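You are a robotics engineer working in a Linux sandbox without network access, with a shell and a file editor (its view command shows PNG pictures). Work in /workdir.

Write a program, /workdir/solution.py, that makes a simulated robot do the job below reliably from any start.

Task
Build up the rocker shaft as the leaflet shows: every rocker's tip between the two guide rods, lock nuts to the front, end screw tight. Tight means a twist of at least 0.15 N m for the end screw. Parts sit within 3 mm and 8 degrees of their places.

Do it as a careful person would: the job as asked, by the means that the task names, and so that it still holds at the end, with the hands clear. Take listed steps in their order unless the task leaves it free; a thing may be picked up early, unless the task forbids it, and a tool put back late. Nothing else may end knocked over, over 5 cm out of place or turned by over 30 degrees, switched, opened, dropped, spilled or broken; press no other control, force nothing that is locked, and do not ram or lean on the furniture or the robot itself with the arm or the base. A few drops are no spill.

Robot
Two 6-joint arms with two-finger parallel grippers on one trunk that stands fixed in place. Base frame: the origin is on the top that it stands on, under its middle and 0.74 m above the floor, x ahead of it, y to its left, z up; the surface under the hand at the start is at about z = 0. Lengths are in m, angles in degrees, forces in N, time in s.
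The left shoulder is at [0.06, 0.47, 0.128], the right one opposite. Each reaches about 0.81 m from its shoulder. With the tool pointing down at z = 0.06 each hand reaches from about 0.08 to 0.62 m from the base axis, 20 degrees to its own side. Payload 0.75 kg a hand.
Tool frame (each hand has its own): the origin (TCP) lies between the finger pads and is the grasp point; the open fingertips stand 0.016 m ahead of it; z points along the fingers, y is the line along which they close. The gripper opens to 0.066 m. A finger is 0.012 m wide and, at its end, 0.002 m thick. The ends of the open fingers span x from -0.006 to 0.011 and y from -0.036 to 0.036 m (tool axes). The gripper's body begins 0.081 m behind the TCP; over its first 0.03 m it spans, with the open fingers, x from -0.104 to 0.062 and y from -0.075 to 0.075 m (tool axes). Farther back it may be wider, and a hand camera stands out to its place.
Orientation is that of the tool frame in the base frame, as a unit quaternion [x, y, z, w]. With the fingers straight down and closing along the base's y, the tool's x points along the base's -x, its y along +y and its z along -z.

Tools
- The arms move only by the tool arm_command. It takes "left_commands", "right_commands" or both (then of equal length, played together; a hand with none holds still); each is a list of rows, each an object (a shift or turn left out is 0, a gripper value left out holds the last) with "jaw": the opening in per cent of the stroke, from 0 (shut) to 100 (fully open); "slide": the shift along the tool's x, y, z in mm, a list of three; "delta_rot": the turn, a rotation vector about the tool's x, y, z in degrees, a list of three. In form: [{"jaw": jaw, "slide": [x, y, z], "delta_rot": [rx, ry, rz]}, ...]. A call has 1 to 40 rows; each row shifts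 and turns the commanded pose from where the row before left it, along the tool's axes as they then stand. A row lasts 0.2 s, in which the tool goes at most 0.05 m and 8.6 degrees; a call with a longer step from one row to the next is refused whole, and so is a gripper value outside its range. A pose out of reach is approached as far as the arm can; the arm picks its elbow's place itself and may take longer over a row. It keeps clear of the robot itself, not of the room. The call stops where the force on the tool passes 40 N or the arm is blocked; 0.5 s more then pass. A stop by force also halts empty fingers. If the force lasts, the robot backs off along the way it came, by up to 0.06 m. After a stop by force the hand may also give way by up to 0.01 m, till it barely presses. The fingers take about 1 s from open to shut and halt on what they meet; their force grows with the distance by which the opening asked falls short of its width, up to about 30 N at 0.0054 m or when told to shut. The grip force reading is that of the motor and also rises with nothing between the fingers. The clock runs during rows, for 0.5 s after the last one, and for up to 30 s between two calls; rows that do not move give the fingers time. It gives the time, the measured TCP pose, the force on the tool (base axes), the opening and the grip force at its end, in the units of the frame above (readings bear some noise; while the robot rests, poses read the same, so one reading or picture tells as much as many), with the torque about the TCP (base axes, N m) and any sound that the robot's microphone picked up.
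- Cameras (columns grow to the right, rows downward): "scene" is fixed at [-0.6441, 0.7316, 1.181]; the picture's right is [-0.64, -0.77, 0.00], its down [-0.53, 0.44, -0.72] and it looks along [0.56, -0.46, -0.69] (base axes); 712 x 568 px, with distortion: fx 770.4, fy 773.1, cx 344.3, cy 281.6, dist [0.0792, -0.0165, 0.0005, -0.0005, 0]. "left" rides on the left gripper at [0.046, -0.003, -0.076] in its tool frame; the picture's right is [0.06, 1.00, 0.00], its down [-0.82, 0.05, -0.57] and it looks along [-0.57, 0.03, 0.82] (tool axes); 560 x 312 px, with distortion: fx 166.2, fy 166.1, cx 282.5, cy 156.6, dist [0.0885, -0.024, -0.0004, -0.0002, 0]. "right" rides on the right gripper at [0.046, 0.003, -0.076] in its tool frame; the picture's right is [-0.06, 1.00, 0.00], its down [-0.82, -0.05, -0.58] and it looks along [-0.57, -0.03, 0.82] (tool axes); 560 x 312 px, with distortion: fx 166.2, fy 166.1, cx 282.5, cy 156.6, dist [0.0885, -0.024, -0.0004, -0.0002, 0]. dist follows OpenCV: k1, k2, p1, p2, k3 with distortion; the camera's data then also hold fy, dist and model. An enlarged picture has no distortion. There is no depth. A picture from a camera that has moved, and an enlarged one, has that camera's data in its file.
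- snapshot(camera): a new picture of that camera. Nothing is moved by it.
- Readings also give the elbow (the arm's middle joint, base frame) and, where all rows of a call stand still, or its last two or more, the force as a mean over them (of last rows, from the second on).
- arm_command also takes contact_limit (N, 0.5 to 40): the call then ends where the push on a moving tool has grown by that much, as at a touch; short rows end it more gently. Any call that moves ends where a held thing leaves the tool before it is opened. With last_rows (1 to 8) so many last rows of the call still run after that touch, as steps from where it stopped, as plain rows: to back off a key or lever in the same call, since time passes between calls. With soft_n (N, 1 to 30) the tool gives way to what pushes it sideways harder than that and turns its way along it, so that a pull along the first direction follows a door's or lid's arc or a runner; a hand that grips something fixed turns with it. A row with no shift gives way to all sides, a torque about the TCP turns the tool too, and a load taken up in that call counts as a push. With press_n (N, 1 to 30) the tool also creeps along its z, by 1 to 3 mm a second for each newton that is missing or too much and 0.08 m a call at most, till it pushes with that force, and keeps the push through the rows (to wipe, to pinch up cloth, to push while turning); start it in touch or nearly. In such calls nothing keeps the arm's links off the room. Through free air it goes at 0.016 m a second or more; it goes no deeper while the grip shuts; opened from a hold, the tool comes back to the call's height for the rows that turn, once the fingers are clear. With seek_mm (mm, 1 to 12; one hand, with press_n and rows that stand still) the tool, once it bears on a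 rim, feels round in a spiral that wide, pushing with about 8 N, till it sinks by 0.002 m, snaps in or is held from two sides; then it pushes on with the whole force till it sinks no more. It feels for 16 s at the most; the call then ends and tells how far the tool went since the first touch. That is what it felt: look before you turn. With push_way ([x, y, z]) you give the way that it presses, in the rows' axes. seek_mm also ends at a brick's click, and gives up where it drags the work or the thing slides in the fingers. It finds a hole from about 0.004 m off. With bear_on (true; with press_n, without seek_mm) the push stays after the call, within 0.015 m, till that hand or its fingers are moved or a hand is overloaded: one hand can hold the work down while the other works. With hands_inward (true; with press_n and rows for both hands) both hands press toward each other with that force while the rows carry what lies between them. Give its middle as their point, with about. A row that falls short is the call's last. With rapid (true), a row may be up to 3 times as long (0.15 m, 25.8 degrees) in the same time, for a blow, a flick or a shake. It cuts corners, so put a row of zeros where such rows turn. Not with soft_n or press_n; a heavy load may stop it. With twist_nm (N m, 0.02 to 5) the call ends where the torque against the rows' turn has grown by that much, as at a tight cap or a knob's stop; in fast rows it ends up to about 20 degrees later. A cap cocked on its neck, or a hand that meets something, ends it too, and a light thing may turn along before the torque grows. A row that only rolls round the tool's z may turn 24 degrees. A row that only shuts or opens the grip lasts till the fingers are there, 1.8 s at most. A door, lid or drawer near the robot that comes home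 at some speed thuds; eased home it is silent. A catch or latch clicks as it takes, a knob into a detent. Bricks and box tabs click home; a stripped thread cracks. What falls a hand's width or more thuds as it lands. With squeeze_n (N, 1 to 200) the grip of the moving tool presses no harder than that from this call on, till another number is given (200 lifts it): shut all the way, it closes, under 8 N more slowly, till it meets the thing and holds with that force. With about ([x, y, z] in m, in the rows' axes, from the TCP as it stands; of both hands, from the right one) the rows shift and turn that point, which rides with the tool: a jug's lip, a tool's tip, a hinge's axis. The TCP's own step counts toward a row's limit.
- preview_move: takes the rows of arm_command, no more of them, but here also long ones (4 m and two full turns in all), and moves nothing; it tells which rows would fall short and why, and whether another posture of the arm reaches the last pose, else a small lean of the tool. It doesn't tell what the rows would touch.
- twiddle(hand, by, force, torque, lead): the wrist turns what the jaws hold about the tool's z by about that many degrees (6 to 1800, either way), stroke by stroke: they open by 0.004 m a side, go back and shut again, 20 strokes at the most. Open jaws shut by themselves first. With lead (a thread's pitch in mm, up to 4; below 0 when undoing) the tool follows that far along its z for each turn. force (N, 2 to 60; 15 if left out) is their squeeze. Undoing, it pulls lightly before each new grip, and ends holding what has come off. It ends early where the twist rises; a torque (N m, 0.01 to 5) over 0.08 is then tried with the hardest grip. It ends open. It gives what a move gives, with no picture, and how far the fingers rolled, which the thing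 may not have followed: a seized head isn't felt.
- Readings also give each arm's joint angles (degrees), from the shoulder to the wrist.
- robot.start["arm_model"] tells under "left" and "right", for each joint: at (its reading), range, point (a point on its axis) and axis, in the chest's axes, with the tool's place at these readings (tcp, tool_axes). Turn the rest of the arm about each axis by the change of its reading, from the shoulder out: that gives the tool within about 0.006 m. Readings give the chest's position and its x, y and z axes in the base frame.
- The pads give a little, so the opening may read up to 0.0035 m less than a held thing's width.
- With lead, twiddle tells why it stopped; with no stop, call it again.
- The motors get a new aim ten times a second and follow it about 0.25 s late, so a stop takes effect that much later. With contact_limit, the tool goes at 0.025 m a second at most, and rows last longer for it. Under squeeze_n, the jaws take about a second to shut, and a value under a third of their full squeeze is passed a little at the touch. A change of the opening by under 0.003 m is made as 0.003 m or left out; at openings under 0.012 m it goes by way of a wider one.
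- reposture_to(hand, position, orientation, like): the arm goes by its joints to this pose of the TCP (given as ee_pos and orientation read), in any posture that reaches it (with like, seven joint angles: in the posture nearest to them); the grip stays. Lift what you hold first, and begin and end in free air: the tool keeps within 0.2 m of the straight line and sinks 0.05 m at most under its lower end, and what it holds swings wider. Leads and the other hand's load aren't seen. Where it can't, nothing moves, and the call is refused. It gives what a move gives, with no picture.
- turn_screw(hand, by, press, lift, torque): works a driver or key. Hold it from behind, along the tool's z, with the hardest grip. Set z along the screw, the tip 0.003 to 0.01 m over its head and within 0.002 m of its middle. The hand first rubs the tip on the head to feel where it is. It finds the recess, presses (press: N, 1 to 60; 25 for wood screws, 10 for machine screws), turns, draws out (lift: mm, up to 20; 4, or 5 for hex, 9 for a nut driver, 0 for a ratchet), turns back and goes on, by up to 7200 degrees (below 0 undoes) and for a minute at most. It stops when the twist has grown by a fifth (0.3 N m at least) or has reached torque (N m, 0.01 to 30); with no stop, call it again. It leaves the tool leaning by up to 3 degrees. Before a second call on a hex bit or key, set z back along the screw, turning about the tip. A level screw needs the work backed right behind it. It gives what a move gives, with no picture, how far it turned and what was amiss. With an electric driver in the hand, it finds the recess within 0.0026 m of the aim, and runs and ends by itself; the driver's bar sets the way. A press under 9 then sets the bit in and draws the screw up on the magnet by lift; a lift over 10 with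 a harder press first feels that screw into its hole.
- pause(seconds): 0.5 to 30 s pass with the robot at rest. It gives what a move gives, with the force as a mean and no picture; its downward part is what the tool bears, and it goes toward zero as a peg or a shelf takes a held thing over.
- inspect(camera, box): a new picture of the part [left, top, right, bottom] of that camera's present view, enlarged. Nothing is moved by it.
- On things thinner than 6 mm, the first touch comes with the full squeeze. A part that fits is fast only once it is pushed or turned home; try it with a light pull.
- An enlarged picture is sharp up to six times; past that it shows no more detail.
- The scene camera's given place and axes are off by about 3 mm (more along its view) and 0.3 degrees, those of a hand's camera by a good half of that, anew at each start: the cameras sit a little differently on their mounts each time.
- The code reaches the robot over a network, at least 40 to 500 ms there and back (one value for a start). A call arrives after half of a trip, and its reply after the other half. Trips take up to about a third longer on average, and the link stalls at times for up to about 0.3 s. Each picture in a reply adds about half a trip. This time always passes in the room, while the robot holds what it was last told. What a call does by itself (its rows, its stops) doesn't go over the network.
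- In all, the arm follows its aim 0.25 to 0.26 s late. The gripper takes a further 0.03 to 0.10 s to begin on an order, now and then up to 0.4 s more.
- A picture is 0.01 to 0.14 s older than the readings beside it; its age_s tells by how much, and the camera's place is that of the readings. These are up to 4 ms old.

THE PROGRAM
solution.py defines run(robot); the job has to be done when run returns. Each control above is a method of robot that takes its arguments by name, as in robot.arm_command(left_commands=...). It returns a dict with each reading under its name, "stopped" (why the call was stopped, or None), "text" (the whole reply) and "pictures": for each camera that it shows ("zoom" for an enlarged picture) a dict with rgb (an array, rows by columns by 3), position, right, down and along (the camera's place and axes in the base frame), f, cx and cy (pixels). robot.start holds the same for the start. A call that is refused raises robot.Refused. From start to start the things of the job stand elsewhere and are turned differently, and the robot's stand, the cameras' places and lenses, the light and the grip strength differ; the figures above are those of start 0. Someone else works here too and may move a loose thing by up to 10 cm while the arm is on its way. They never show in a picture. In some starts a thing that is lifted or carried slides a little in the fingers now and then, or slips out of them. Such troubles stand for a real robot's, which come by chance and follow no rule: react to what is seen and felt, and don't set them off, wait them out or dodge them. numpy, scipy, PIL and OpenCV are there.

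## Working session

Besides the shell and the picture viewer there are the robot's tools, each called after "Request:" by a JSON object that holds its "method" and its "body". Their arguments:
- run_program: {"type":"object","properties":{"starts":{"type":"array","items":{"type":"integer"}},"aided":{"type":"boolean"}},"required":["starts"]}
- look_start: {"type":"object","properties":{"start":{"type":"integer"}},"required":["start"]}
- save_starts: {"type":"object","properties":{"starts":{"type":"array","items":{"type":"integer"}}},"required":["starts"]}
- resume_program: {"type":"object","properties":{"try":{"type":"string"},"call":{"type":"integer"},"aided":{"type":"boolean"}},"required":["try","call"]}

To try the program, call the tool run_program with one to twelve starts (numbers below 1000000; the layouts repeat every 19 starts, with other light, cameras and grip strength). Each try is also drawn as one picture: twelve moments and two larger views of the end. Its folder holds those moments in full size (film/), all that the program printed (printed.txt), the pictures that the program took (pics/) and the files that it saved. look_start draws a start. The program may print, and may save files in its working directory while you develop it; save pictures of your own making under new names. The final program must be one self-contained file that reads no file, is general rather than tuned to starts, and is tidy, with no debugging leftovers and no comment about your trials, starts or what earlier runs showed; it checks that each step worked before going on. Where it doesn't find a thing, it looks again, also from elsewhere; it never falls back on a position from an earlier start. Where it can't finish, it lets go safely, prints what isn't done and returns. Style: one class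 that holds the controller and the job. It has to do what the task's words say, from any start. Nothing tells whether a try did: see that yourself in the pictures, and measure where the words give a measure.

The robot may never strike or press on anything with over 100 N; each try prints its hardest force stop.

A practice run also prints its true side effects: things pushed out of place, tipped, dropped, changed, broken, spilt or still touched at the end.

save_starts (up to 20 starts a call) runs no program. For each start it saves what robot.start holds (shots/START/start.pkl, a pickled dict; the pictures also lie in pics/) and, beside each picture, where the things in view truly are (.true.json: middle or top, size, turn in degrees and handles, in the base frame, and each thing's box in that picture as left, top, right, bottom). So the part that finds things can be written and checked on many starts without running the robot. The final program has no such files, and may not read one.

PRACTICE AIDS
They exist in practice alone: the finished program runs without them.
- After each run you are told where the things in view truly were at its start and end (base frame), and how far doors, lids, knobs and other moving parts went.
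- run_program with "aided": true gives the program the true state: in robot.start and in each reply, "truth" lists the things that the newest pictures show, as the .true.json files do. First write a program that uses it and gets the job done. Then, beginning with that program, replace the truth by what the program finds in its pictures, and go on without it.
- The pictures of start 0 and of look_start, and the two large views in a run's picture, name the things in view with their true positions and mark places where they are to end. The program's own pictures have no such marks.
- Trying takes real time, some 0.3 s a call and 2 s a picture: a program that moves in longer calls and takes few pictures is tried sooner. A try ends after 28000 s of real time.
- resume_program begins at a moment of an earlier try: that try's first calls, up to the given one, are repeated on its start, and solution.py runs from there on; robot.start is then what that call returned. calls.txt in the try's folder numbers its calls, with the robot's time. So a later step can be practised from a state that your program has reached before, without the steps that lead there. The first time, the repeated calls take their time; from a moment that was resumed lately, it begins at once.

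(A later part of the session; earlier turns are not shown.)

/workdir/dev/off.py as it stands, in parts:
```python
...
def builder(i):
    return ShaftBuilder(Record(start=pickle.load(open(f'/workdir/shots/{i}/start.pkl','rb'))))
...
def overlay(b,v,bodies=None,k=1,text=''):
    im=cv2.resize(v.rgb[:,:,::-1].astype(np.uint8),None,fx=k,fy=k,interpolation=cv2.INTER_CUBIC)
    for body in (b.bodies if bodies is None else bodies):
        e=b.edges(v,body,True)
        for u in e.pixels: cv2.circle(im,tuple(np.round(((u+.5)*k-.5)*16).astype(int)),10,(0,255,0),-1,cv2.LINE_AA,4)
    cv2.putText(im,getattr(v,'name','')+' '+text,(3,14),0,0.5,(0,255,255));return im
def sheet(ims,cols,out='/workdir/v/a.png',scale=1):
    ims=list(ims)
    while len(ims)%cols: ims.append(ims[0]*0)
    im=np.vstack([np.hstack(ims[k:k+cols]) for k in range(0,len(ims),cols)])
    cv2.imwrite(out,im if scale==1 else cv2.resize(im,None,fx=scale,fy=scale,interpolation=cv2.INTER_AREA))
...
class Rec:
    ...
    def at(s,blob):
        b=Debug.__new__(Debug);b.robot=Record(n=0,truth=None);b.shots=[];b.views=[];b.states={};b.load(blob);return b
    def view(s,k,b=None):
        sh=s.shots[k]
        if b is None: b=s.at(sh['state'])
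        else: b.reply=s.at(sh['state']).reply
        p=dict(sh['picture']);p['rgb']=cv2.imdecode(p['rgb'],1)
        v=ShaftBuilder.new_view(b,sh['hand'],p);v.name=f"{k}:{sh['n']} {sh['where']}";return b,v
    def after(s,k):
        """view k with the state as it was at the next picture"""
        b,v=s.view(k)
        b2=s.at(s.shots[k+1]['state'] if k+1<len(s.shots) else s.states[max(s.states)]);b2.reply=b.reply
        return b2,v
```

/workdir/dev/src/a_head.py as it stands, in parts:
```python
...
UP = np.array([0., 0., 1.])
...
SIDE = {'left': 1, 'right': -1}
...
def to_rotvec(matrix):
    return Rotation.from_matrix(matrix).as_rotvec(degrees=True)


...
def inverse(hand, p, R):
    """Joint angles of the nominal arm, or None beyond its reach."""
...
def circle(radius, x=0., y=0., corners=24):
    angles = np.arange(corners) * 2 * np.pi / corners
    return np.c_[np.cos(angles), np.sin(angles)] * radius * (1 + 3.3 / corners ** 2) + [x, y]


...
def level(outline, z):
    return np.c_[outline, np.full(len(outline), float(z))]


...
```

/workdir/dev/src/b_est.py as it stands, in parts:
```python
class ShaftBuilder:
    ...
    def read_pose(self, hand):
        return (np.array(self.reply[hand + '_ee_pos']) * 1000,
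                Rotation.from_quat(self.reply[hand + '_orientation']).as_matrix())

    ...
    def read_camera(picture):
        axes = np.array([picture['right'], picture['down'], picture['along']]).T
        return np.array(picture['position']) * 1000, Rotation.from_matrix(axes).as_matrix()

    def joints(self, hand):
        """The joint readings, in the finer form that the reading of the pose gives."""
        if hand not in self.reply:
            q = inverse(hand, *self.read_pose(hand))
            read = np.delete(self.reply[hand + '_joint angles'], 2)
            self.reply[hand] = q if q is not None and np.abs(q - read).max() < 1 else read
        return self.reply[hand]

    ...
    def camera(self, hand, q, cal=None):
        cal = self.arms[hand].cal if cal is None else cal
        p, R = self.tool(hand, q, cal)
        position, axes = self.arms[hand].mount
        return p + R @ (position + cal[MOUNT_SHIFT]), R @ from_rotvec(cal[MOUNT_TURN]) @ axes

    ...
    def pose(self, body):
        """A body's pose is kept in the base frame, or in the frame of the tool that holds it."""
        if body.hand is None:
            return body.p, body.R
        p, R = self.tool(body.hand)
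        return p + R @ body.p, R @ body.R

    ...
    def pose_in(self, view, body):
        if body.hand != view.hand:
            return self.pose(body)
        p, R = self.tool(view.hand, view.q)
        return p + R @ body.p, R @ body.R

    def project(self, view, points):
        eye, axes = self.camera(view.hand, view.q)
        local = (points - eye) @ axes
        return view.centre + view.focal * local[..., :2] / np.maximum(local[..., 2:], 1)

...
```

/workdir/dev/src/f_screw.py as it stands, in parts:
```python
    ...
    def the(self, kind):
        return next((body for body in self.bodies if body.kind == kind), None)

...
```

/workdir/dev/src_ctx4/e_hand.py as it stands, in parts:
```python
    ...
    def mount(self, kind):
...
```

```bash
cd /workdir; grep -v '^$' runs/029_start7/printed.txt | cut -c1-200 | head -110
```

```text
[649 t=1154 v3] CYCLE 0 [-0.48  0.37 -1.72  1.27 -0.59  0.42] [45.35 -1.46 76.37] [  -0.14 -145.62   -0.06]
[650 t=1157 v3]    0 [ 0.54  0.84  1.05 -0.31 -0.6   0.65] [0. 0. 0.]
[651 t=1158 v3]    1 [-1.08 -1.37  1.78  0.66  0.67 -2.  ] [0.32 0.51 0.  ]
[652 t=1160 v3]    2 [-0.81 -0.57  0.99 -0.89  0.39  3.63] [-0.45 -0.52  0.  ]
[653 t=1162 v3]    3 [-1.14 -1.13  1.46  0.39  0.22 -3.3 ] [-0.76 -0.65  0.  ]
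[654 t=1163 v3]    4 [ 1.94  1.85  1.12 -0.82  0.29  3.51] [-1.14 -1.07  0.  ]
[655 t=1164 v3]    5 [-0.97 -0.45  1.14  0.43 -0.27 -3.44] [0.48 0.47 0.  ]
[656 t=1166 v3]    6 [ 0.79 -0.48  0.71 -0.92  0.33  3.77] [-0.29  0.01  0.  ]
[657 t=1167 v3]    7 [-0.87 -0.61  0.92  0.53  0.01 -3.36] [ 0.3  -0.28  0.  ]
[658 t=1169 v3]    8 [ 1.29  0.6   0.56 -0.59  0.41  3.48] [-0.34 -0.54  0.  ]
[659 t=1170 v3]    9 [-1.45  0.68  1.02 -0.66  0.17 -3.62] [0.57 0.04 0.  ]
[660 t=1172 v3]    10 [-0.05 -1.46  1.14 -0.72  0.51  4.11] [-0.53  0.43  0.  ]
[661 t=1173 v3]    11 [-0.33  1.96  1.15 -0.4   0.29 -3.76] [-0.35 -0.62  0.  ]
[662 t=1175 v3]    12 [-0.48 -1.45  1.02 -0.84  0.45  4.18] [-0.41  0.81  0.  ]
[663 t=1176 v3]    13 [-0.2   0.54  1.   -1.02  0.39 -3.71] [-0.53 -0.39  0.  ]
[665 t=1178 v4]   seen [ 0.48 -0.8   0.78 -0.83  0.33  4.17] [45.34 -1.45 76.53] [  -0.1  -145.61   -0.06] [('screw', [250.0, 5.0, 260.0], -103.0, 0), ('x key', [247.0, 4.0, 315.0], 43.0, 0)]
[671 t=1186 v7] CYCLE 1 [ 0.46  0.51 -1.95 -0.23 -0.14  0.04] [45.35 -1.36 76.58] [  -0.07 -145.57   -0.02]
[672 t=1188 v7]    0 [-0.18 -1.2   1.29  0.48 -0.13 -0.51] [0. 0. 0.]
[673 t=1190 v7]    1 [-1.05  0.95  1.48  0.81  0.23 -0.8 ] [-0.11 -0.72  0.  ]
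[674 t=1191 v7]    2 [-1.15  0.7   1.41 -0.11 -0.72  1.67] [-0.7   0.14  0.  ]
[675 t=1192 v7]    3 [-1.23 -0.05  1.27 -0.54  1.11 -3.15] [-1.11  0.5   0.  ]
[676 t=1194 v7]    4 [ 0.82 -0.99  1.27 -0.36  0.53  3.98] [-1.4   0.27  0.  ]
[677 t=1195 v7]    5 [-0.06  0.32  1.32 -0.7   0.51 -3.83] [-0.35 -0.43  0.  ]
[678 t=1197 v7]    6 [-0.24 -0.58  1.18 -0.68  0.62  4.03] [-0.24 -0.07  0.  ]
[679 t=1198 v7]    7 [-0.76  0.83  1.18 -0.89  0.42 -3.89] [-0.29 -0.39  0.  ]
[680 t=1200 v7]    8 [ 0.29 -1.06  1.19 -0.73  0.47  4.  ] [-0.63  0.27  0.  ]
[681 t=1201 v7]    9 [-0.7   0.23  1.41 -0.61  0.67 -3.89] [-0.2  -0.48  0.  ]
[682 t=1202 v7]    10 [-0.09 -0.37  1.15 -0.47  0.44  4.09] [-0.54 -0.15  0.  ]
[683 t=1204 v7]    11 [-0.23  0.43  1.29 -0.89  0.42 -3.89] [-0.38 -0.31  0.  ]
[684 t=1205 v7]    12 [-0.02 -1.22  1.22 -0.7   0.33  4.13] [-0.37  0.07  0.  ]
[685 t=1207 v7]    13 [-1.03  0.76  1.43 -0.53  0.67 -3.71] [-0.23 -0.69  0.  ]
[687 t=1208 v8]   seen [-0.95 -0.91  1.03 -0.56  0.58  3.9 ] [45.34 -1.36 76.69] [  -0.06 -145.56   -0.01] [('screw', [250.0, 5.0, 260.0], -104.0, 0), ('x key', [248.0, 4.0, 315.0], 43.0, 0)]
[692 t=1215 v11] CYCLE 2 [-0.45  0.36 -1.51  1.4  -0.62  0.46] [45.36 -1.31 76.71] [  -0.06 -145.52    0.02]
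[693 t=1217 v11]    0 [-0.4   0.7   0.82 -0.26 -0.46  0.75] [0. 0. 0.]
[694 t=1219 v11]    1 [-1.49 -2.88  1.51  0.49  0.77 -2.37] [-0.24  0.42  0.  ]
[695 t=1220 v11]    2 [ 0.89  0.98  1.33 -0.99  0.37  3.51] [-1.04 -1.48  0.  ]
[696 t=1222 v11]    3 [ 1.24  1.25  1.31  0.52 -0.06 -3.64] [-0.09 -0.3   0.  ]
[697 t=1223 v11]    4 [ 0.23 -0.84  1.34 -0.81  0.58  3.48] [0.69 0.57 0.  ]
[698 t=1224 v11]    5 [-0.83 -1.22  1.4   0.27 -0.21 -3.45] [ 0.55 -0.16  0.  ]
[699 t=1226 v11]    6 [ 0.06  0.4   1.32 -0.9   0.54  3.45] [-0.17 -0.83  0.  ]
[700 t=1227 v11]    7 [ 0.3   1.14  1.22  0.65  0.09 -3.42] [-0.06 -0.26  0.  ]
[701 t=1229 v11]    8 [-0.66 -1.62  1.23 -1.06  0.86  3.44] [0.14 0.53 0.  ]
[702 t=1230 v11]    9 [-0.   -0.29  1.3   0.42 -0.02 -3.38] [-0.31 -0.65  0.  ]
[703 t=1232 v11]    10 [ 0.98  0.75  1.35 -0.88  0.39  3.58] [-0.19 -0.57  0.  ]
[704 t=1233 v11]    11 [-1.03 -0.37  1.41  0.37 -0.16 -3.42] [0.47 0.11 0.  ]
[705 t=1235 v11]    12 [ 1.74 -0.89  1.43 -0.91  0.53  3.45] [-0.33 -0.16  0.  ]
[706 t=1236 v11]    13 [-0.43  0.29  1.24  0.4  -0.31 -3.29] [ 0.85 -0.63  0.  ]
[708 t=1238 v12]   seen [-0.05 -1.77  1.09 -0.89  0.63  3.67] [45.36 -1.3  76.79] [  -0.05 -145.51    0.03] [('screw', [250.0, 5.0, 260.0], -100.0, 0), ('x key', [247.0, 5.0, 315.0], 44.0, 0)]
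[716 t=1248 v15] CYCLE 3 [ 0.15 -0.4  -2.47 -0.56  0.2  -0.52] [45.38 -1.26 76.78] [  -0.04 -145.48    0.04]
[717 t=1251 v15]    0 [-0.87 -0.27  1.44  0.43  0.14 -0.61] [0. 0. 0.]
[718 t=1252 v15]    1 [-0.25 -0.05  1.42  0.97  0.71 -1.81] [-0.52 -0.16  0.  ]
[719 t=1253 v15]    2 [ 1.48 -0.75  1.39 -0.47  0.22  3.74] [-0.46 -0.13  0.  ]
[720 t=1255 v15]    3 [-1.82 -1.54  1.21 -0.95  0.37 -3.84] [ 0.61 -0.52  0.  ]
[721 t=1256 v15]    4 [ 0.99 -0.79  1.25 -0.78  0.71  3.93] [-0.73 -1.24  0.  ]
[722 t=1258 v15]    5 [-1.02 -1.53  1.44 -1.21  0.4  -3.94] [ 0.16 -1.22  0.  ]
[723 t=1259 v15]    6 [ 1.03  0.09  1.33 -0.65  0.37  4.05] [-0.52 -1.65  0.  ]
[724 t=1261 v15]    7 [-1.29 -0.84  1.37 -1.01  0.5  -3.88] [ 0.31 -0.94  0.  ]
[725 t=1262 v15]    8 [ 1.77 -0.79  1.25 -0.71  0.22  4.01] [-0.59 -1.07  0.  ]
[726 t=1264 v15]    9 [-1.54 -1.57  1.62 -1.16  0.55 -3.9 ] [ 0.71 -1.12  0.  ]
[727 t=1265 v15]    10 [ 0.15 -0.37  1.37 -0.96  0.34  4.2 ] [-0.5  -1.61  0.  ]
[728 t=1267 v15]    11 [-0.74 -0.69  1.36 -0.86  0.17 -3.86] [-0.21 -1.19  0.  ]
[729 t=1268 v15]    12 [ 0.59 -1.06  1.32 -1.02  0.55  4.11] [-0.57 -1.13  0.  ]
[730 t=1270 v15]    13 [ 0.3   0.19  1.34  0.63 -0.01 -3.28] [ 0.01 -1.31  0.  ]
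[732 t=1271 v16]   seen [-1.89  0.14  0.94 -0.86  0.34  3.69] [45.38 -1.25 76.86] [  -0.04 -145.47    0.05] [('screw', [250.0, 5.0, 260.0], -97.0, 0), ('x key', [249.0, 2.0, 315.0], 44.0, 0)]
[738 t=1279 v19] CYCLE 4 [-0.5  -0.22 -0.2  -0.04  0.17 -0.72] [45.39 -1.22 76.87] [  -0.03 -145.44    0.05]
[739 t=1282 v19]    0 [-0.5  -1.37  1.39  0.06 -0.15 -0.2 ] [0. 0. 0.]
[740 t=1283 v19]    1 [ 0.38  2.05  1.5   0.94  0.54 -1.83] [-0.3  -0.82  0.  ]
[741 t=1284 v19]    2 [ 0.29  1.22  1.38 -0.33 -0.02  3.01] [0.04 0.74 0.  ]
[742 t=1286 v19]    3 [ 0.55 -1.59  1.51 -0.88  0.24 -3.83] [0.2  1.18 0.  ]
[743 t=1287 v19]    4 [ 0.73 -0.47  1.38 -0.73  0.38  4.33] [ 0.45 -0.25  0.  ]
[744 t=1289 v19]    5 [-0.75 -0.15  1.41 -0.93  0.18 -3.59] [ 0.71 -0.43  0.  ]
[745 t=1290 v19]    6 [ 1.41 -0.96  1.02 -0.99  0.41  4.23] [-0.02 -0.35  0.  ]
[746 t=1292 v19]    7 [-1.73 -0.01  1.54 -1.15  0.24 -3.78] [ 0.83 -0.79  0.  ]
[747 t=1294 v19]    8 [ 1.54 -0.12  1.32 -0.7   0.23  4.46] [-0.54 -0.48  0.  ]
[748 t=1295 v19]    9 [-1.59  0.2   1.34 -0.9   0.04 -3.45] [ 0.6  -0.36  0.  ]
[749 t=1296 v19]    10 [ 1.22 -1.32  1.45 -0.88  0.35  4.02] [-0.59 -0.09  0.  ]
[750 t=1298 v19]    11 [-0.95  0.38  1.39 -0.83  0.39 -3.79] [ 0.38 -0.85  0.  ]
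[751 t=1300 v19]    12 [ 1.17 -0.65  1.42 -0.71  0.15  4.18] [-0.35 -0.28  0.  ]
[752 t=1301 v19]    13 [-0.56  0.06  1.39 -0.98  0.2  -3.86] [ 0.49 -0.56  0.  ]
[754 t=1302 v20]   seen [ 1.26 -0.84  1.2  -0.93  0.3   4.17] [45.39 -1.22 76.93] [  -0.02 -145.43    0.06] [('screw', [250.0, 5.0, 260.0], -97.0, 0), ('x key', [246.0, 3.0, 315.0], 43.0, 0)]
[760 t=1310 v23] CYCLE 5 [ 0.55  0.43 -0.19 -0.34 -0.81  0.85] [45.41 -1.19 76.92] [  -0.03 -145.4     0.07]
   [762 arm_command] stopped in row 3 (right hand): it sank and bears again, or is held from two sides; the commanded pose is now the measured one the right tool went since the first touch: [-0.0001, 
[762 t=1320 v23]   seek [-2.87 -0.57  6.71 -1.41  1.03 -0.2 ]
[763 t=1320 v24]   seen [-2.96 -0.77  6.35 -1.51  1.03 -0.16] [45.41 -1.19 76.9 ] [  -0.05 -145.41    0.08] [('screw', [250.0, 5.0, 260.0], -99.0, 0), ('x key', [250.0, 4.0, 310.0], 48.0, 2)]
[770 t=1330 v27] CYCLE 6 [-0.67 -1.02 -1.77 -0.19  0.07 -0.02] [45.41 -1.18 76.87] [  -0.07 -145.41    0.08]
   [772 arm_command] stopped in row 3 (right hand): it sank and bears again, or is held from two sides; the commanded pose is now the measured one the right tool went since the first touch: [-0.0012, 
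[772 t=1341 v27]   seek [-0.24  1.15  6.82 -3.7   1.05  0.46]
[773 t=1341 v28]   seen [-0.13  1.07  6.63 -3.77  0.99  0.52] [45.42 -1.18 76.85] [  -0.08 -145.41    0.09] [('screw', [250.0, 5.0, 260.0], -103.0, 0), ('x key', [248.0, 1.0, 310.0], 47.0, 6)]
[780 t=1350 v31] CYCLE 7 [-0.15 -0.2  -1.65  0.08 -0.05 -0.28] [45.41 -1.16 76.85] [  -0.1 -145.4    0.1]
   [782 arm_command]  the right tool went since the first touch: [0.0012, 0.0045, -0.0026]
[782 t=1370 v31]   seek [ -5.2  -11.13   4.19  -3.3    1.96   0.77]
[783 t=1370 v32]   seen [ -4.86 -11.43   3.96  -3.41   1.89   0.81] [45.42 -1.15 76.82] [  -0.1 -145.4    0.1] [('screw', [250.0, 5.0, 260.0], -103.0, 0), ('x key', [251.0, 9.0, 315.0], 47.0, 1)]
```

```bash
cd /workdir; cat dev/show.py; python3 dev/show.py 029 3 1.0 post 0 1 2 3 23 27
```

```text
# show.py RUN cols scale mode(raw|pre|post) idx...
from off import *
r=Rec(sys.argv[1]);cols=int(sys.argv[2]);sc=float(sys.argv[3]);mode=sys.argv[4]
idx=[]
for a in sys.argv[5:]:
    idx+=list(range(*map(int,a.split(':')))) if ':' in a else [int(a)]
ims=[]
for k in idx or range(len(r.shots)):
    if k>=len(r.shots): break
    b,v=(r.after if mode=='post' else r.view)(k)
    ims.append(overlay(b,v,[] if mode=='raw' else None,max(sc,1)))
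sheet(ims,cols,scale=min(sc,1))
```

View /workdir/v/a.png

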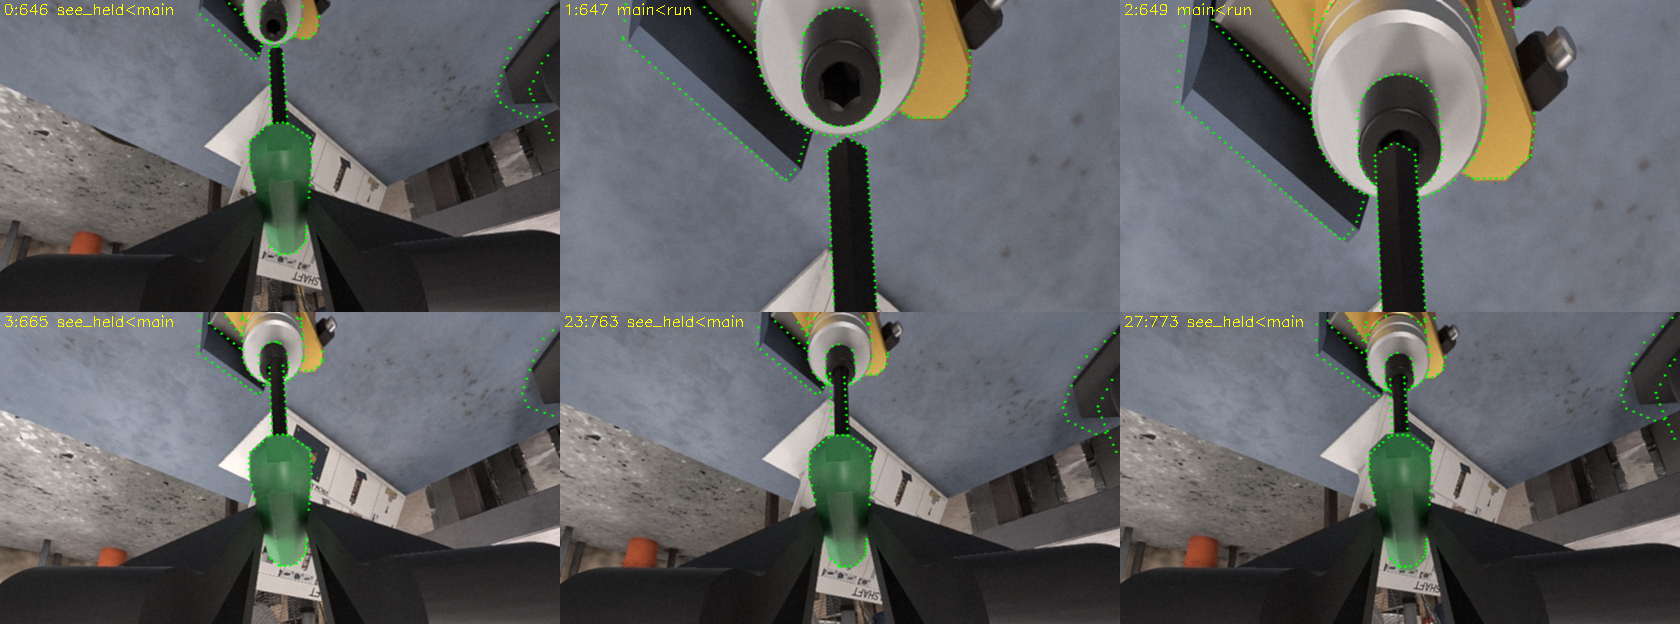

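```bash
cd /workdir/dev; cat > t18.py <<'E'
from off import *
r=Rec('029');ims=[]
for k,(x,y) in ((1,(283,115)),(2,(280,140))):
    b,v=r.after(k)
    for bodies in ([],None):
        v.rgb=(v.rgb/255)**(0.6 if bodies==[] else 1)*255
        im=overlay(b,v,bodies,4);ims.append(im[(y-85)*4:(y+85)*4,(x-55)*4:(x+55)*4])
    key=b.the('key');s=b.the('screw');eye,ax=b.camera(v.hand,v.q)
    print(b.pose(key)[0],s.p,eye,(b.pose(key)[0]-eye)/np.linalg.norm(b.pose(key)[0]-eye),np.sqrt(np.diag(b.covariance))[key.state],np.sqrt(np.diag(b.covariance))[s.state])
sheet(ims,4)
E
python3 t18.py
```

```text
[250.3    3.6  289.43] [249.39   1.7  265.22] [191.19 -61.8  416.25] [ 0.38  0.42 -0.82] [0.24 0.25 0.53 0.1  0.12 0.26] [0.16 0.14 0.26 0.1  0.1  0.1 ]
[249.89   1.34 277.95] [249.41   1.71 265.23] [191.28 -60.2  406.62] [ 0.38  0.4  -0.83] [0.24 0.25 0.53 0.09 0.12 0.26] [0.15 0.14 0.21 0.1  0.1  0.1 ]
```

View /workdir/v/a.png

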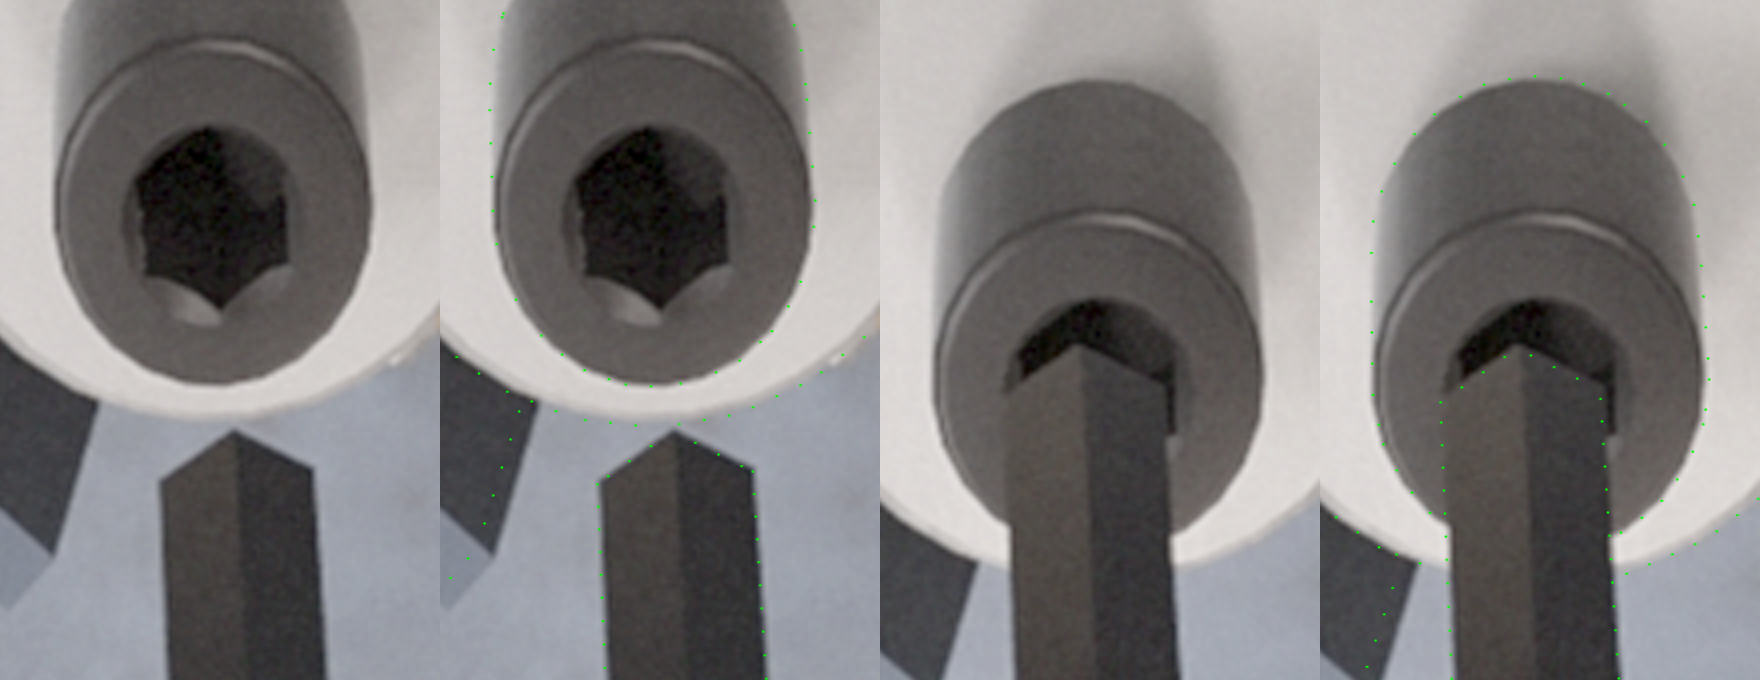

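```bash
cd /workdir/dev; cat > t18.py <<'E'
from off import *
r=Rec('029');ims=[]
for k in (3,7,11,15,19,23,27):
    b,v=r.after(k)
    key=b.the('key');s=b.the('screw');x,y=b.project(v,s.p+8*UP).astype(int)
    v.rgb=(v.rgb/255)**0.6*255
    im=overlay(b,v,[],8);
    for body,z,rad,c in ((s,8,6.5,(0,255,0)),(key,0,3.46,(0,0,255))):
        p,R=b.pose(body)
        for u in b.project(v,p+level(circle(rad,corners=6 if body is key else 16)/(1+3.3/36 if body is key else 1),z)@R.T): cv2.circle(im,tuple(((u+.5)*8).astype(int)),2,c,-1)
    ims.append(im[(y-25)*8:(y+30)*8,(x-25)*8:(x+25)*8]);print(k,b.pose(key)[0]-s.p-8*UP)
sheet(ims,4)
print(r.shots[3]['truth'])
E
python3 t18.py
```

```text
3 [-0.48  0.8  -0.78]
7 [ 0.95  0.91 -1.03]
11 [ 0.05  1.77 -1.09]
15 [ 1.89 -0.14 -0.94]
19 [-1.26  0.84 -1.2 ]
23 [ 2.96  0.77 -6.35]
27 [ 0.13 -1.07 -6.63]
[{'name': 'thrust collar', 'centre': [0.25, 0.005, 0.247], 'size': [0.028, 0.028, 0.01], 'yaw': -166.0, 'tilt': 0, 'foot_top_z': [0.242, 0.252]}, {'name': 'exhaust rocker', 'centre': [0.248, 0.0, 0.198], 'size': [0.078, 0.034, 0.016], 'yaw': -95.0, 'tilt': 0, 'foot_top_z': [0.19, 0.206]}, {'name': 'shaft pedestal', 'centre': [0.257, 0.005, 0.144], 'size': [0.038, 0.042, 0.02], 'yaw': -90.0, 'tilt': 0, 'foot_top_z': [0.134, 0.154]}, {'name': 'intake rocker', 'centre': [0.249, -0.001, 0.126], 'size': [0.078, 0.034, 0.016], 'yaw': -92.0, 'tilt': 0, 'foot_top_z': [0.118, 0.134]}, {'name': 'spacer sleeve', 'centre': [0.25, 0.005, 0.18], 'size': [0.026, 0.026, 0.02], 'yaw': 144.0, 'tilt': 0, 'foot_top_z': [0.17, 0.19]}, {'name': 'intake rocker', 'centre': [0.249, -0.001, 0.234], 'size': [0.078, 0.034, 0.016], 'yaw': -91.0, 'tilt': 0, 'foot_top_z': [0.226, 0.242]}, {'name': 'shaft pedestal', 'centre': [0.257, 0.005, 0.216], 'size': [0.038,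 0.042, 0.02], 'yaw': -91.0, 'tilt': 0, 'foot_top_z': [0.206, 0.226]}, {'name': 'exhaust rocker', 'centre': [0.249, -0.001, 0.162], 'size': [0.078, 0.034, 0.016], 'yaw': -90.0, 'tilt': 0, 'foot_top_z': [0.154, 0.17]}, {'name': 'spacer sleeve', 'centre': [0.25, 0.005, 0.108], 'size': [0.026, 0.026, 0.02], 'yaw': 119.0, 'tilt': 0, 'foot_top_z': [0.098, 0.118]}, {'name': 'exhaust rocker', 'centre': [0.249, -0.001, 0.054], 'size': [0.078, 0.034, 0.016], 'yaw': -89.0, 'tilt': 0, 'foot_top_z': [0.046, 0.062]}, {'name': 'shaft pedestal', 'centre': [0.257, 0.005, 0.072], 'size': [0.038, 0.042, 0.02], 'yaw': -90.0, 'tilt': 0, 'foot_top_z': [0.062, 0.082]}, {'name': 'intake rocker', 'centre': [0.249, -0.001, 0.09], 'size': [0.078, 0.034, 0.016], 'yaw': -90.0, 'tilt': 0, 'foot_top_z': [0.082, 0.098]}, {'name': 'shaft end cap', 'centre': [0.25, 0.005, 0.259], 'size': [0.028, 0.028, 0.011], 'yaw': -141.0, 'tilt': 0, 'foot_top_z': [0.254, 0.265]}, {'name': 'end screw', 'centre': [0.25, 0.005, 0.26], 'size': [0.013, 0.013, 0.026], 'yaw': -103.0, 'tilt': 0, 'foot_top_z': [0.247, 0.273]}, {'name': 'hex key', 'centre': [0.247, 0.004, 0.315], 'size': [0.064, 0.016, 0.084], 'yaw': 43.0, 'tilt': 0, 'foot_top_z': [0.273, 0.357]}, {'name': 'leaflet', 'centre': [0.532, 0.383, 0.133], 'size': [0.42, 0.193, 0.265], 'yaw': -91.0, 'tilt': 0, 'foot_top_z': [0.0, 0.265]}]
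```

View /workdir/v/a.png

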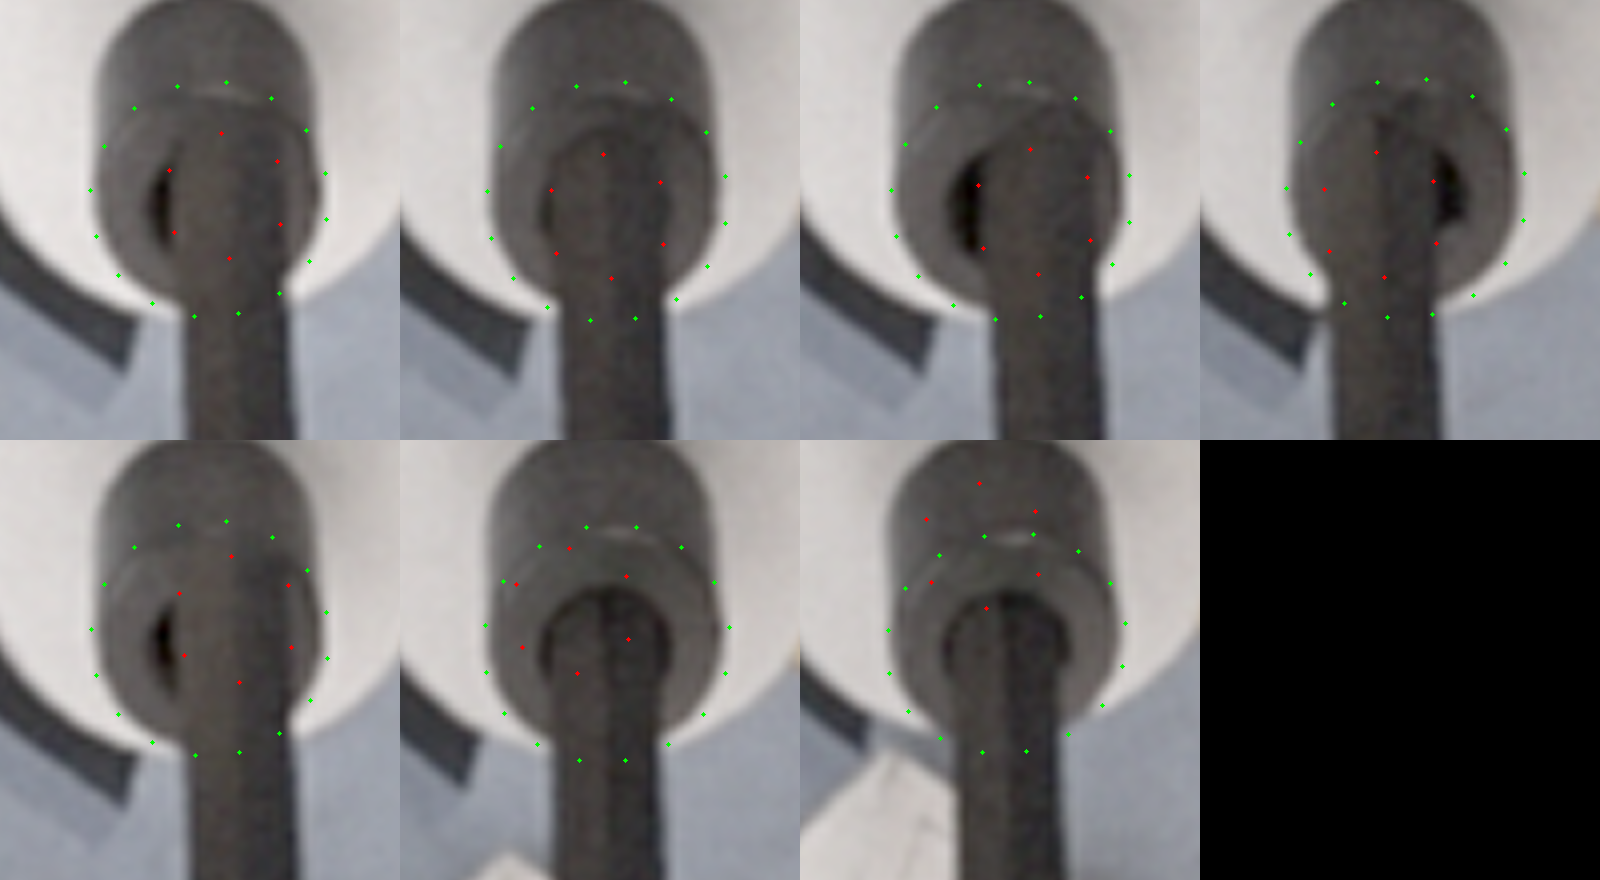

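```bash
cd /workdir/dev; sed -i 's/for k in (3,7,11,15,19,23,27)/for k in (0,4,8,12,16,20,24,28)/; s/x,y=b.project(v,s.p+8\*UP).astype(int)/x,y=b.project(v,s.p+16*UP).astype(int);y=max(y,25)/; s/^print(r.shots.*//' t18.py; python3 t18.py
```

```text
0 [ 1.16  2.12 15.88]
4 [ 0.17  0.11 15.8 ]
8 [ 0.38 -0.07 15.39]
12 [ 0.12  0.46 15.92]
16 [ 0.81  0.68 16.3 ]
20 [-1.23 -0.13 17.09]
24 [ 0.43 -0.25 16.76]
28 [-1.73  0.01 17.06]
```

View /workdir/v/a.png

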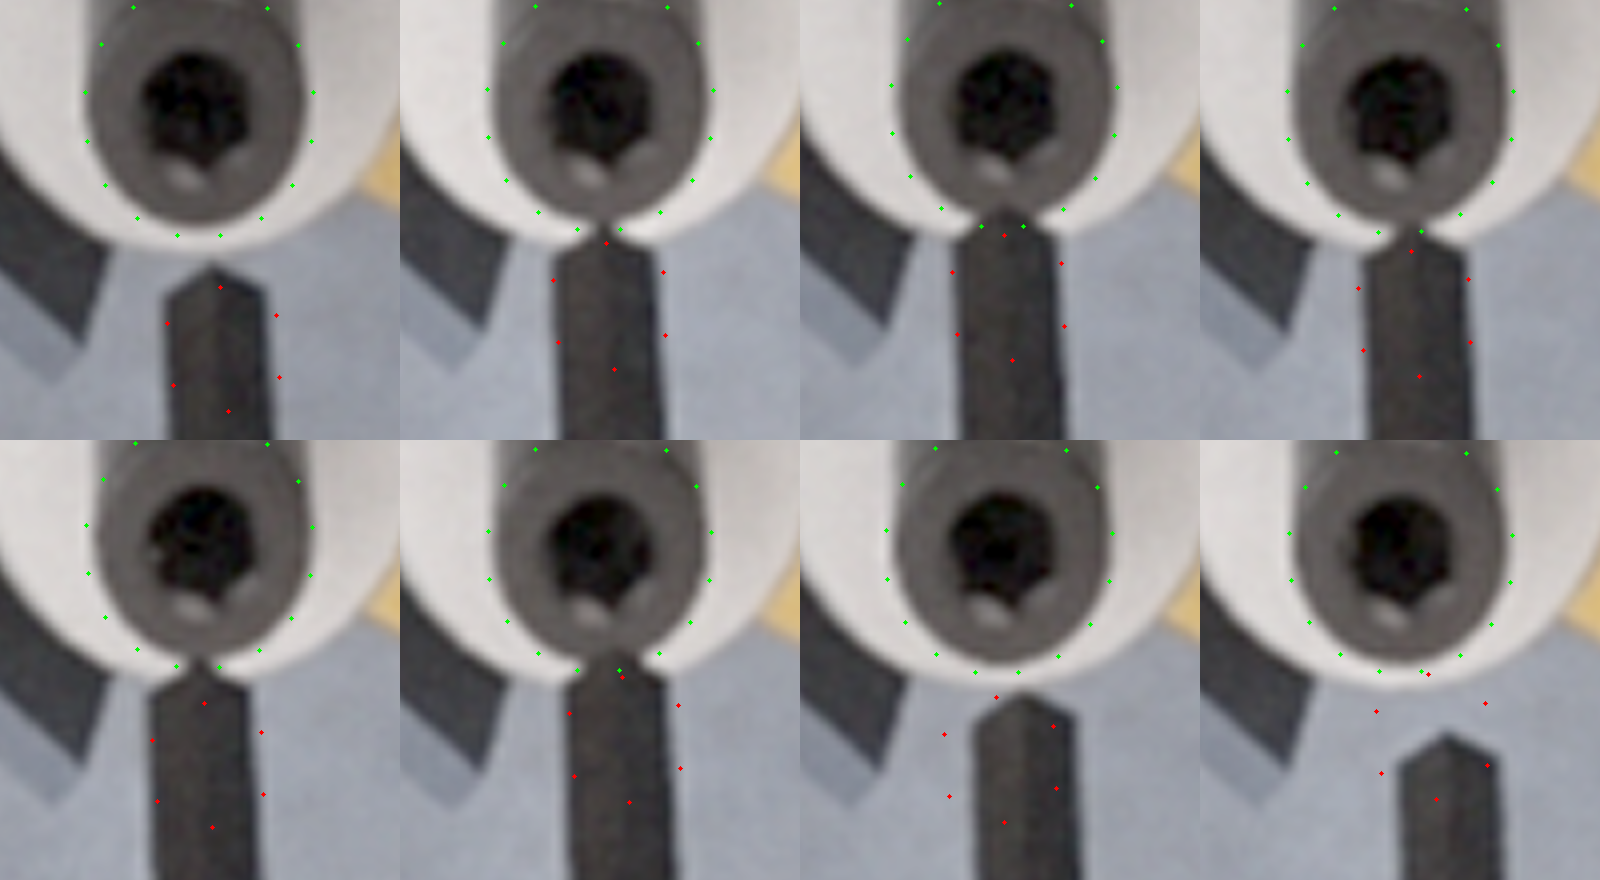

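```bash
cd /workdir/dev; cat > t18.py <<'E'
from off import *
r=Rec('029')
for k in range(0,10):
    b,v=r.after(k)
    key=b.the('key');eye,ax=b.camera(v.hand,v.q);p,R=b.pose_in(v,key)
    c=(p+R@[-3.46,0,0]-eye)@ax; c2=(p+R@[3.46,0,0]-eye)@ax
    print(k,v.name,'f',round(v.focal,1),v.centre,'tip in cam',c,c2,'px',b.project(v,p+R@[-3.46,0,0]),b.project(v,p+R@[3.46,0,0]),'dq',v.q-b.joints(v.hand),(b.pose(key)[0]-p))
ims=[]
for k in (0,1,4,5):
    b,v=r.after(k);key=b.the('key');p,R=b.pose_in(v,key);x,y=b.project(v,p).astype(int);s=v.focal/380
    im=overlay(b,v,None,10/s);x,y=int(x*10/s),int(y*10/s);ims.append(im[y-200:y+250,x-200:x+200])
sheet(ims,4)
E
python3 t18.py
```

```text
0 0:646 see_held<main f 285.3 [281.2 254.5] tip in cam [ -2.67 -89.94 122.81] [ -2.34 -87.53 129.3 ] px [275.    45.58] [276.03  61.36] dq [-0.01 -0.34  0.59  0.06 -0.22 -0.01] [0.4  1.   0.34]
1 1:647 main<run f 807.5 [302.8 729.2] tip in cam [ -2.63 -89.93 122.69] [ -2.3  -87.53 129.17] px [285.5  137.33] [288.41 182.04] dq [-0.01 -0.34  0.56  0.05 -0.21 -0.01] [0.38 0.98 0.22]
2 2:649 main<run f 828.5 [291.5 748.9] tip in cam [ -2.63 -89.93 122.69] [ -2.3  -87.53 129.17] px [273.75 141.64] [276.73 187.52] dq [ 0.01 -0.3   0.55  0.03 -0.19  0.07] [0.58 0.87 0.52]
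3 3:665 see_held<main f 285.3 [281.2 254.5] tip in cam [ -2.62 -90.01 122.81] [ -2.3  -87.61 129.29] px [275.11  45.39] [276.13  61.17] dq [ 0.07 -0.25  0.41 -0.03 -0.12  0.15] [0.8  0.7  0.21]
4 4:667 see_held<main f 286.9 [281.3 256. ] tip in cam [ -2.61 -90.07 122.89] [ -2.29 -87.67 129.37] px [275.21  45.72] [276.23  61.58] dq [ 0.01 -0.4   0.67 -0.   -0.32 -0.05] [0.29 0.94 0.13]
5 5:668 main<run f 828.5 [296.5 746.6] tip in cam [ -2.55 -90.07 122.86] [ -2.22 -87.67 129.34] px [279.34 139.21] [282.26 185.03] dq [-0.   -0.39  0.63 -0.   -0.31 -0.06] [ 0.17  0.91 -0.  ]
6 6:671 main<run f 836.1 [294.1 754.2] tip in cam [ -2.55 -90.07 122.86] [ -2.22 -87.67 129.34] px [276.78 141.24] [279.73 187.47] dq [-0.01 -0.38  0.61  0.09 -0.29 -0.  ] [0.62 0.85 0.16]
7 7:687 see_held<main f 286.9 [281.3 256. ] tip in cam [ -2.54 -90.13 122.94] [ -2.22 -87.73 129.42] px [275.37  45.67] [276.38  61.52] dq [ 0.02 -0.34  0.58  0.04 -0.24  0.12] [0.65 0.88 0.36]
8 8:689 see_held<main f 286.9 [281.3 256. ] tip in cam [ -2.53 -90.17 122.99] [ -2.21 -87.78 129.48] px [275.39  45.66] [276.39  61.5 ] dq [-0.01 -0.43  0.73  0.08 -0.31  0.1 ] [0.61 1.01 0.35]
9 9:690 main<run f 828.5 [296.5 748.9] tip in cam [ -2.49 -90.17 122.94] [ -2.17 -87.77 129.43] px [279.69 141.24] [282.6  187.02] dq [-0.01 -0.43  0.71  0.08 -0.3   0.1 ] [0.59 0.98 0.22]
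```

View /workdir/v/a.png

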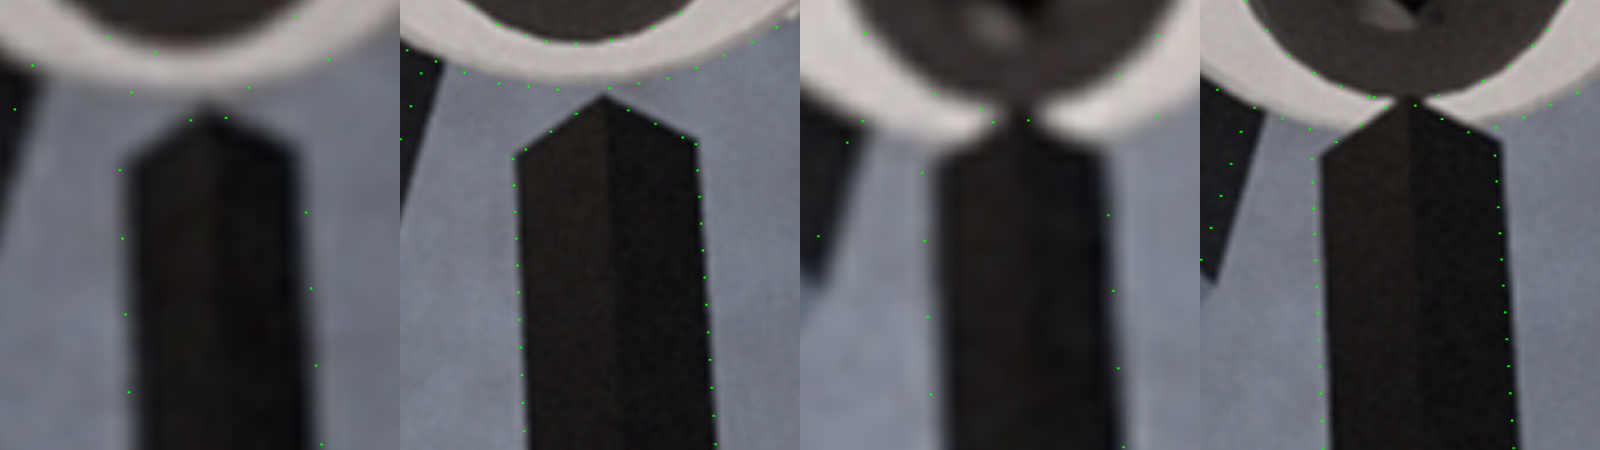

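```bash
cd /workdir/dev; cat > t19.py <<'E'
from off import *
for run,ks in (('029',(0,1,2,3)),('015',(0,3,10,20,40,60,80,100))):
  r=Rec(run)
  for k in ks:
    b,v=r.view(k);h=v.hand
    p,R=b.read_pose(h);cp,ca=b.read_camera(r.shots[k]['picture'])
    print(run,k,h,inverse(h,p,R),np.delete(b.reply[h+'_joint angles'],2),v.q,'mount',R.T@(cp-p),b.arms[h].mount[0],to_rotvec((R.T@ca)@b.arms[h].mount[1].T))
print({k:v for k,v in r.shots[0]['picture'].items() if k!='rgb'})
E
python3 t19.py
```

```text
029 0 right [ 72.64  17.35  43.1  -13.72  90.94  20.98] [ 72.6  17.5  43.  -13.7  91.   20.9] [ 72.62  17.01  43.69 -13.66  90.72  20.97] mount [ 46.61   1.51 -76.23] [ 45.67   1.98 -75.99] [-0.04  0.04 -0.06]
029 1 right [ 72.64  17.35  43.1  -13.72  90.94  20.98] [ 72.6  17.5  43.  -13.7  91.   20.9] [ 72.62  17.02  43.66 -13.67  90.74  20.97] mount [ 46.56   1.51 -76.31] [ 45.67   1.98 -75.99] [-0.04  0.03 -0.05]
029 2 right [ 72.61  17.34  44.98 -13.81  90.73  21.5 ] [ 72.6  17.5  44.7 -13.8  90.9  21.5] [ 72.62  17.04  45.53 -13.77  90.54  21.57] mount [ 46.66   1.79 -76.07] [ 45.67   1.98 -75.99] [-0.02  0.06 -0.  ]
029 3 right [ 73.97  14.45  51.49 -16.84  86.3   27.26] [ 74.   14.6  51.3 -16.8  86.4  27.3] [ 74.04  14.2   51.9  -16.86  86.17  27.41] mount [ 46.63   2.01 -76.38] [ 45.67   1.98 -75.99] [-0.    0.01  0.05]
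015 0 left [ 65.86   6.31  68.53  13.29  74.94 155.7 ] [ 65.8   6.4  68.4  13.4  74.9 155.6] [ 65.93   6.73  67.85  13.33  75.27 155.8 ] mount [ 47.49  -3.39 -76.23] [ 45.71  -3.35 -76.72] [-0.12 -0.05  0.01]
015 3 right [ 61.21  11.67  62.1   15.41  76.84 151.81] [ 61.2  11.7  62.1  15.4  76.8 151.8] [ 61.02  11.76  61.88  15.49  77.   151.6 ] mount [ 45.57   3.3  -76.64] [ 45.67   1.98 -75.99] [-0.01  0.01 -0.06]
015 10 left [ 49.44 -20.52  93.74  12.03  90.09 137.36] [ 49.5 -20.3  93.5  12.   90.2 137.3] [ 49.7  -20.17  93.39  11.93  90.22 137.56] mount [ 47.41  -3.58 -76.11] [ 45.71  -3.35 -76.72] [-0.11 -0.15  0.05]
015 20 right [ 46.19 -19.22  92.97  15.98  93.14 137.93] [ 46.2 -19.1  92.9  16.   93.1 137.9] [ 45.89 -19.05  92.79  16.05  93.25 137.64] mount [ 45.44   3.46 -76.3 ] [ 45.67   1.98 -75.99] [ 0.01 -0.02 -0.02]
015 40 left [ 64.06  11.47  65.66   9.72  76.02 151.88] [ 64.   11.6  65.5   9.8  76.  151.7] [ 64.11  11.96  64.89   9.78  76.38 151.86] mount [ 47.59  -3.65 -76.09] [ 45.71  -3.35 -76.72] [-0.13 -0.03  0.09]
015 60 left [ 63.73   9.85  78.86  11.11  64.8  148.35] [ 63.7   9.9  78.8  11.1  64.7 148.3] [ 63.81  10.17  78.37  11.01  64.96 148.49] mount [ 47.22  -3.7  -76.16] [ 45.71  -3.35 -76.72] [ 0.03 -0.02  0.  ]
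015 80 right [ 61.22  13.33  62.17  12.53  80.35 150.01] [ 61.2  13.5  62.   12.6  80.4 149.9] [ 60.99  13.53  61.72  12.67  80.65 149.76] mount [ 45.83   3.6  -76.8 ] [ 45.67   1.98 -75.99] [ 0.06  0.02 -0.08]
015 100 right [ 60.56  12.    67.75  15.68  76.22 148.72] [ 60.5  12.1  67.7  15.8  76.3 148.6] [ 60.32  12.17  67.4   15.88  76.48 148.45] mount [ 45.77   3.48 -76.74] [ 45.67   1.98 -75.99] [ 0.1   0.04 -0.07]
{'position': array([0.22, 0.01, 0.42]), 'right': array([-1.  , -0.05,  0.03]), 'down': array([-0.05,  1.  ,  0.04]), 'along': array([-0.03,  0.04, -1.  ]), 'f': 279.7, 'cx': 287.9, 'cy': 166.1, 'age_s': 0.087}
```

```bash
cd /workdir/dev; cat > t19.py <<'E'
from off import *
np.set_printoptions(precision=5)
for run in ('015','029','026'):
  r=Rec(run)
  print(r.shots[0]['picture']['position'],r.shots[0]['picture']['right'])
  for h in SIDE:
    A=[];B=[]
    for s in r.shots:
        if s['hand']!=h: continue
        b=r.at(s['state']);p,R=b.read_pose(h);cp,ca=b.read_camera(s['picture'])
        A.append(np.c_[R,np.eye(3)]);B.append(cp-p)
    if len(A)<4: continue
    A=np.concatenate(A);B=np.concatenate(B)
    x=np.linalg.lstsq(A[:,:3],B,rcond=None)[0];y=np.linalg.lstsq(A,B,rcond=None)[0]
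    print(run,h,len(B)//3,x.round(2),(A[:,:3]@x-B).std().round(2),'| with offset',y.round(2),(A@y-B).std().round(2))
np.set_printoptions(precision=2)
for i in range(0,19,3):
    b=builder(i);print(i,[b.arms[h].mount[0] for h in SIDE],b.reply['chest position'])
E
python3 t19.py
```

```text
[0.2196 0.0142 0.4202] [-0.9984 -0.0478  0.0314]
015 left 63 [ 47.21  -3.54 -76.33] 0.21 | with offset [ 46.33  -2.57 -75.93   0.93  -0.65   0.78] 0.19
015 right 71 [ 45.79   2.98 -76.55] 0.52 | with offset [ 46.21   2.81 -75.76   0.61  -0.93   0.51] 0.22
[ 0.1992 -0.0635  0.4147] [-0.7034  0.7107  0.0104]
029 right 32 [ 46.63   1.68 -76.25] 0.17 | with offset [ 47.78   3.43 -76.84   2.16  -0.24   0.14] 0.17
[ 0.197  -0.0003  0.3716] [-0.2491  0.9461 -0.2071]
026 left 22 [ 46.73  -3.79 -76.33] 0.27 | with offset [ 54.63  26.82 -99.89  17.18 -31.63 -16.09] 0.15
026 right 25 [ 46.27   2.   -76.21] 0.6 | with offset [ 46.72   2.69 -75.83   0.82  -0.83   0.6 ] 0.26
0 [array([ 45.45,  -3.23, -76.93]), array([ 45.81,   2.12, -76.08])] [-0.0001, 0.0001, 0.128]
3 [array([ 45.95,  -3.24, -76.8 ]), array([ 45.88,   2.05, -75.99])] [-0.0, -0.0001, 0.128]
6 [array([ 47.07,  -2.56, -76.6 ]), array([ 47.22,   3.24, -76.36])] [0.0, -0.0001, 0.128]
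9 [array([ 46.86,  -1.7 , -76.78]), array([ 46.39,   3.7 , -75.93])] [-0.0, 0.0001, 0.128]
12 [array([ 45.82,  -2.07, -76.49]), array([ 45.83,   3.15, -76.27])] [-0.0, -0.0, 0.1281]
15 [array([ 46.42,  -1.62, -76.78]), array([ 46.52,   3.84, -76.17])] [0.0003, 0.0, 0.1279]
18 [array([ 46.06,  -3.81, -76.62]), array([ 46.27,   1.88, -76.18])] [-0.0001, 0.0001, 0.128]
```

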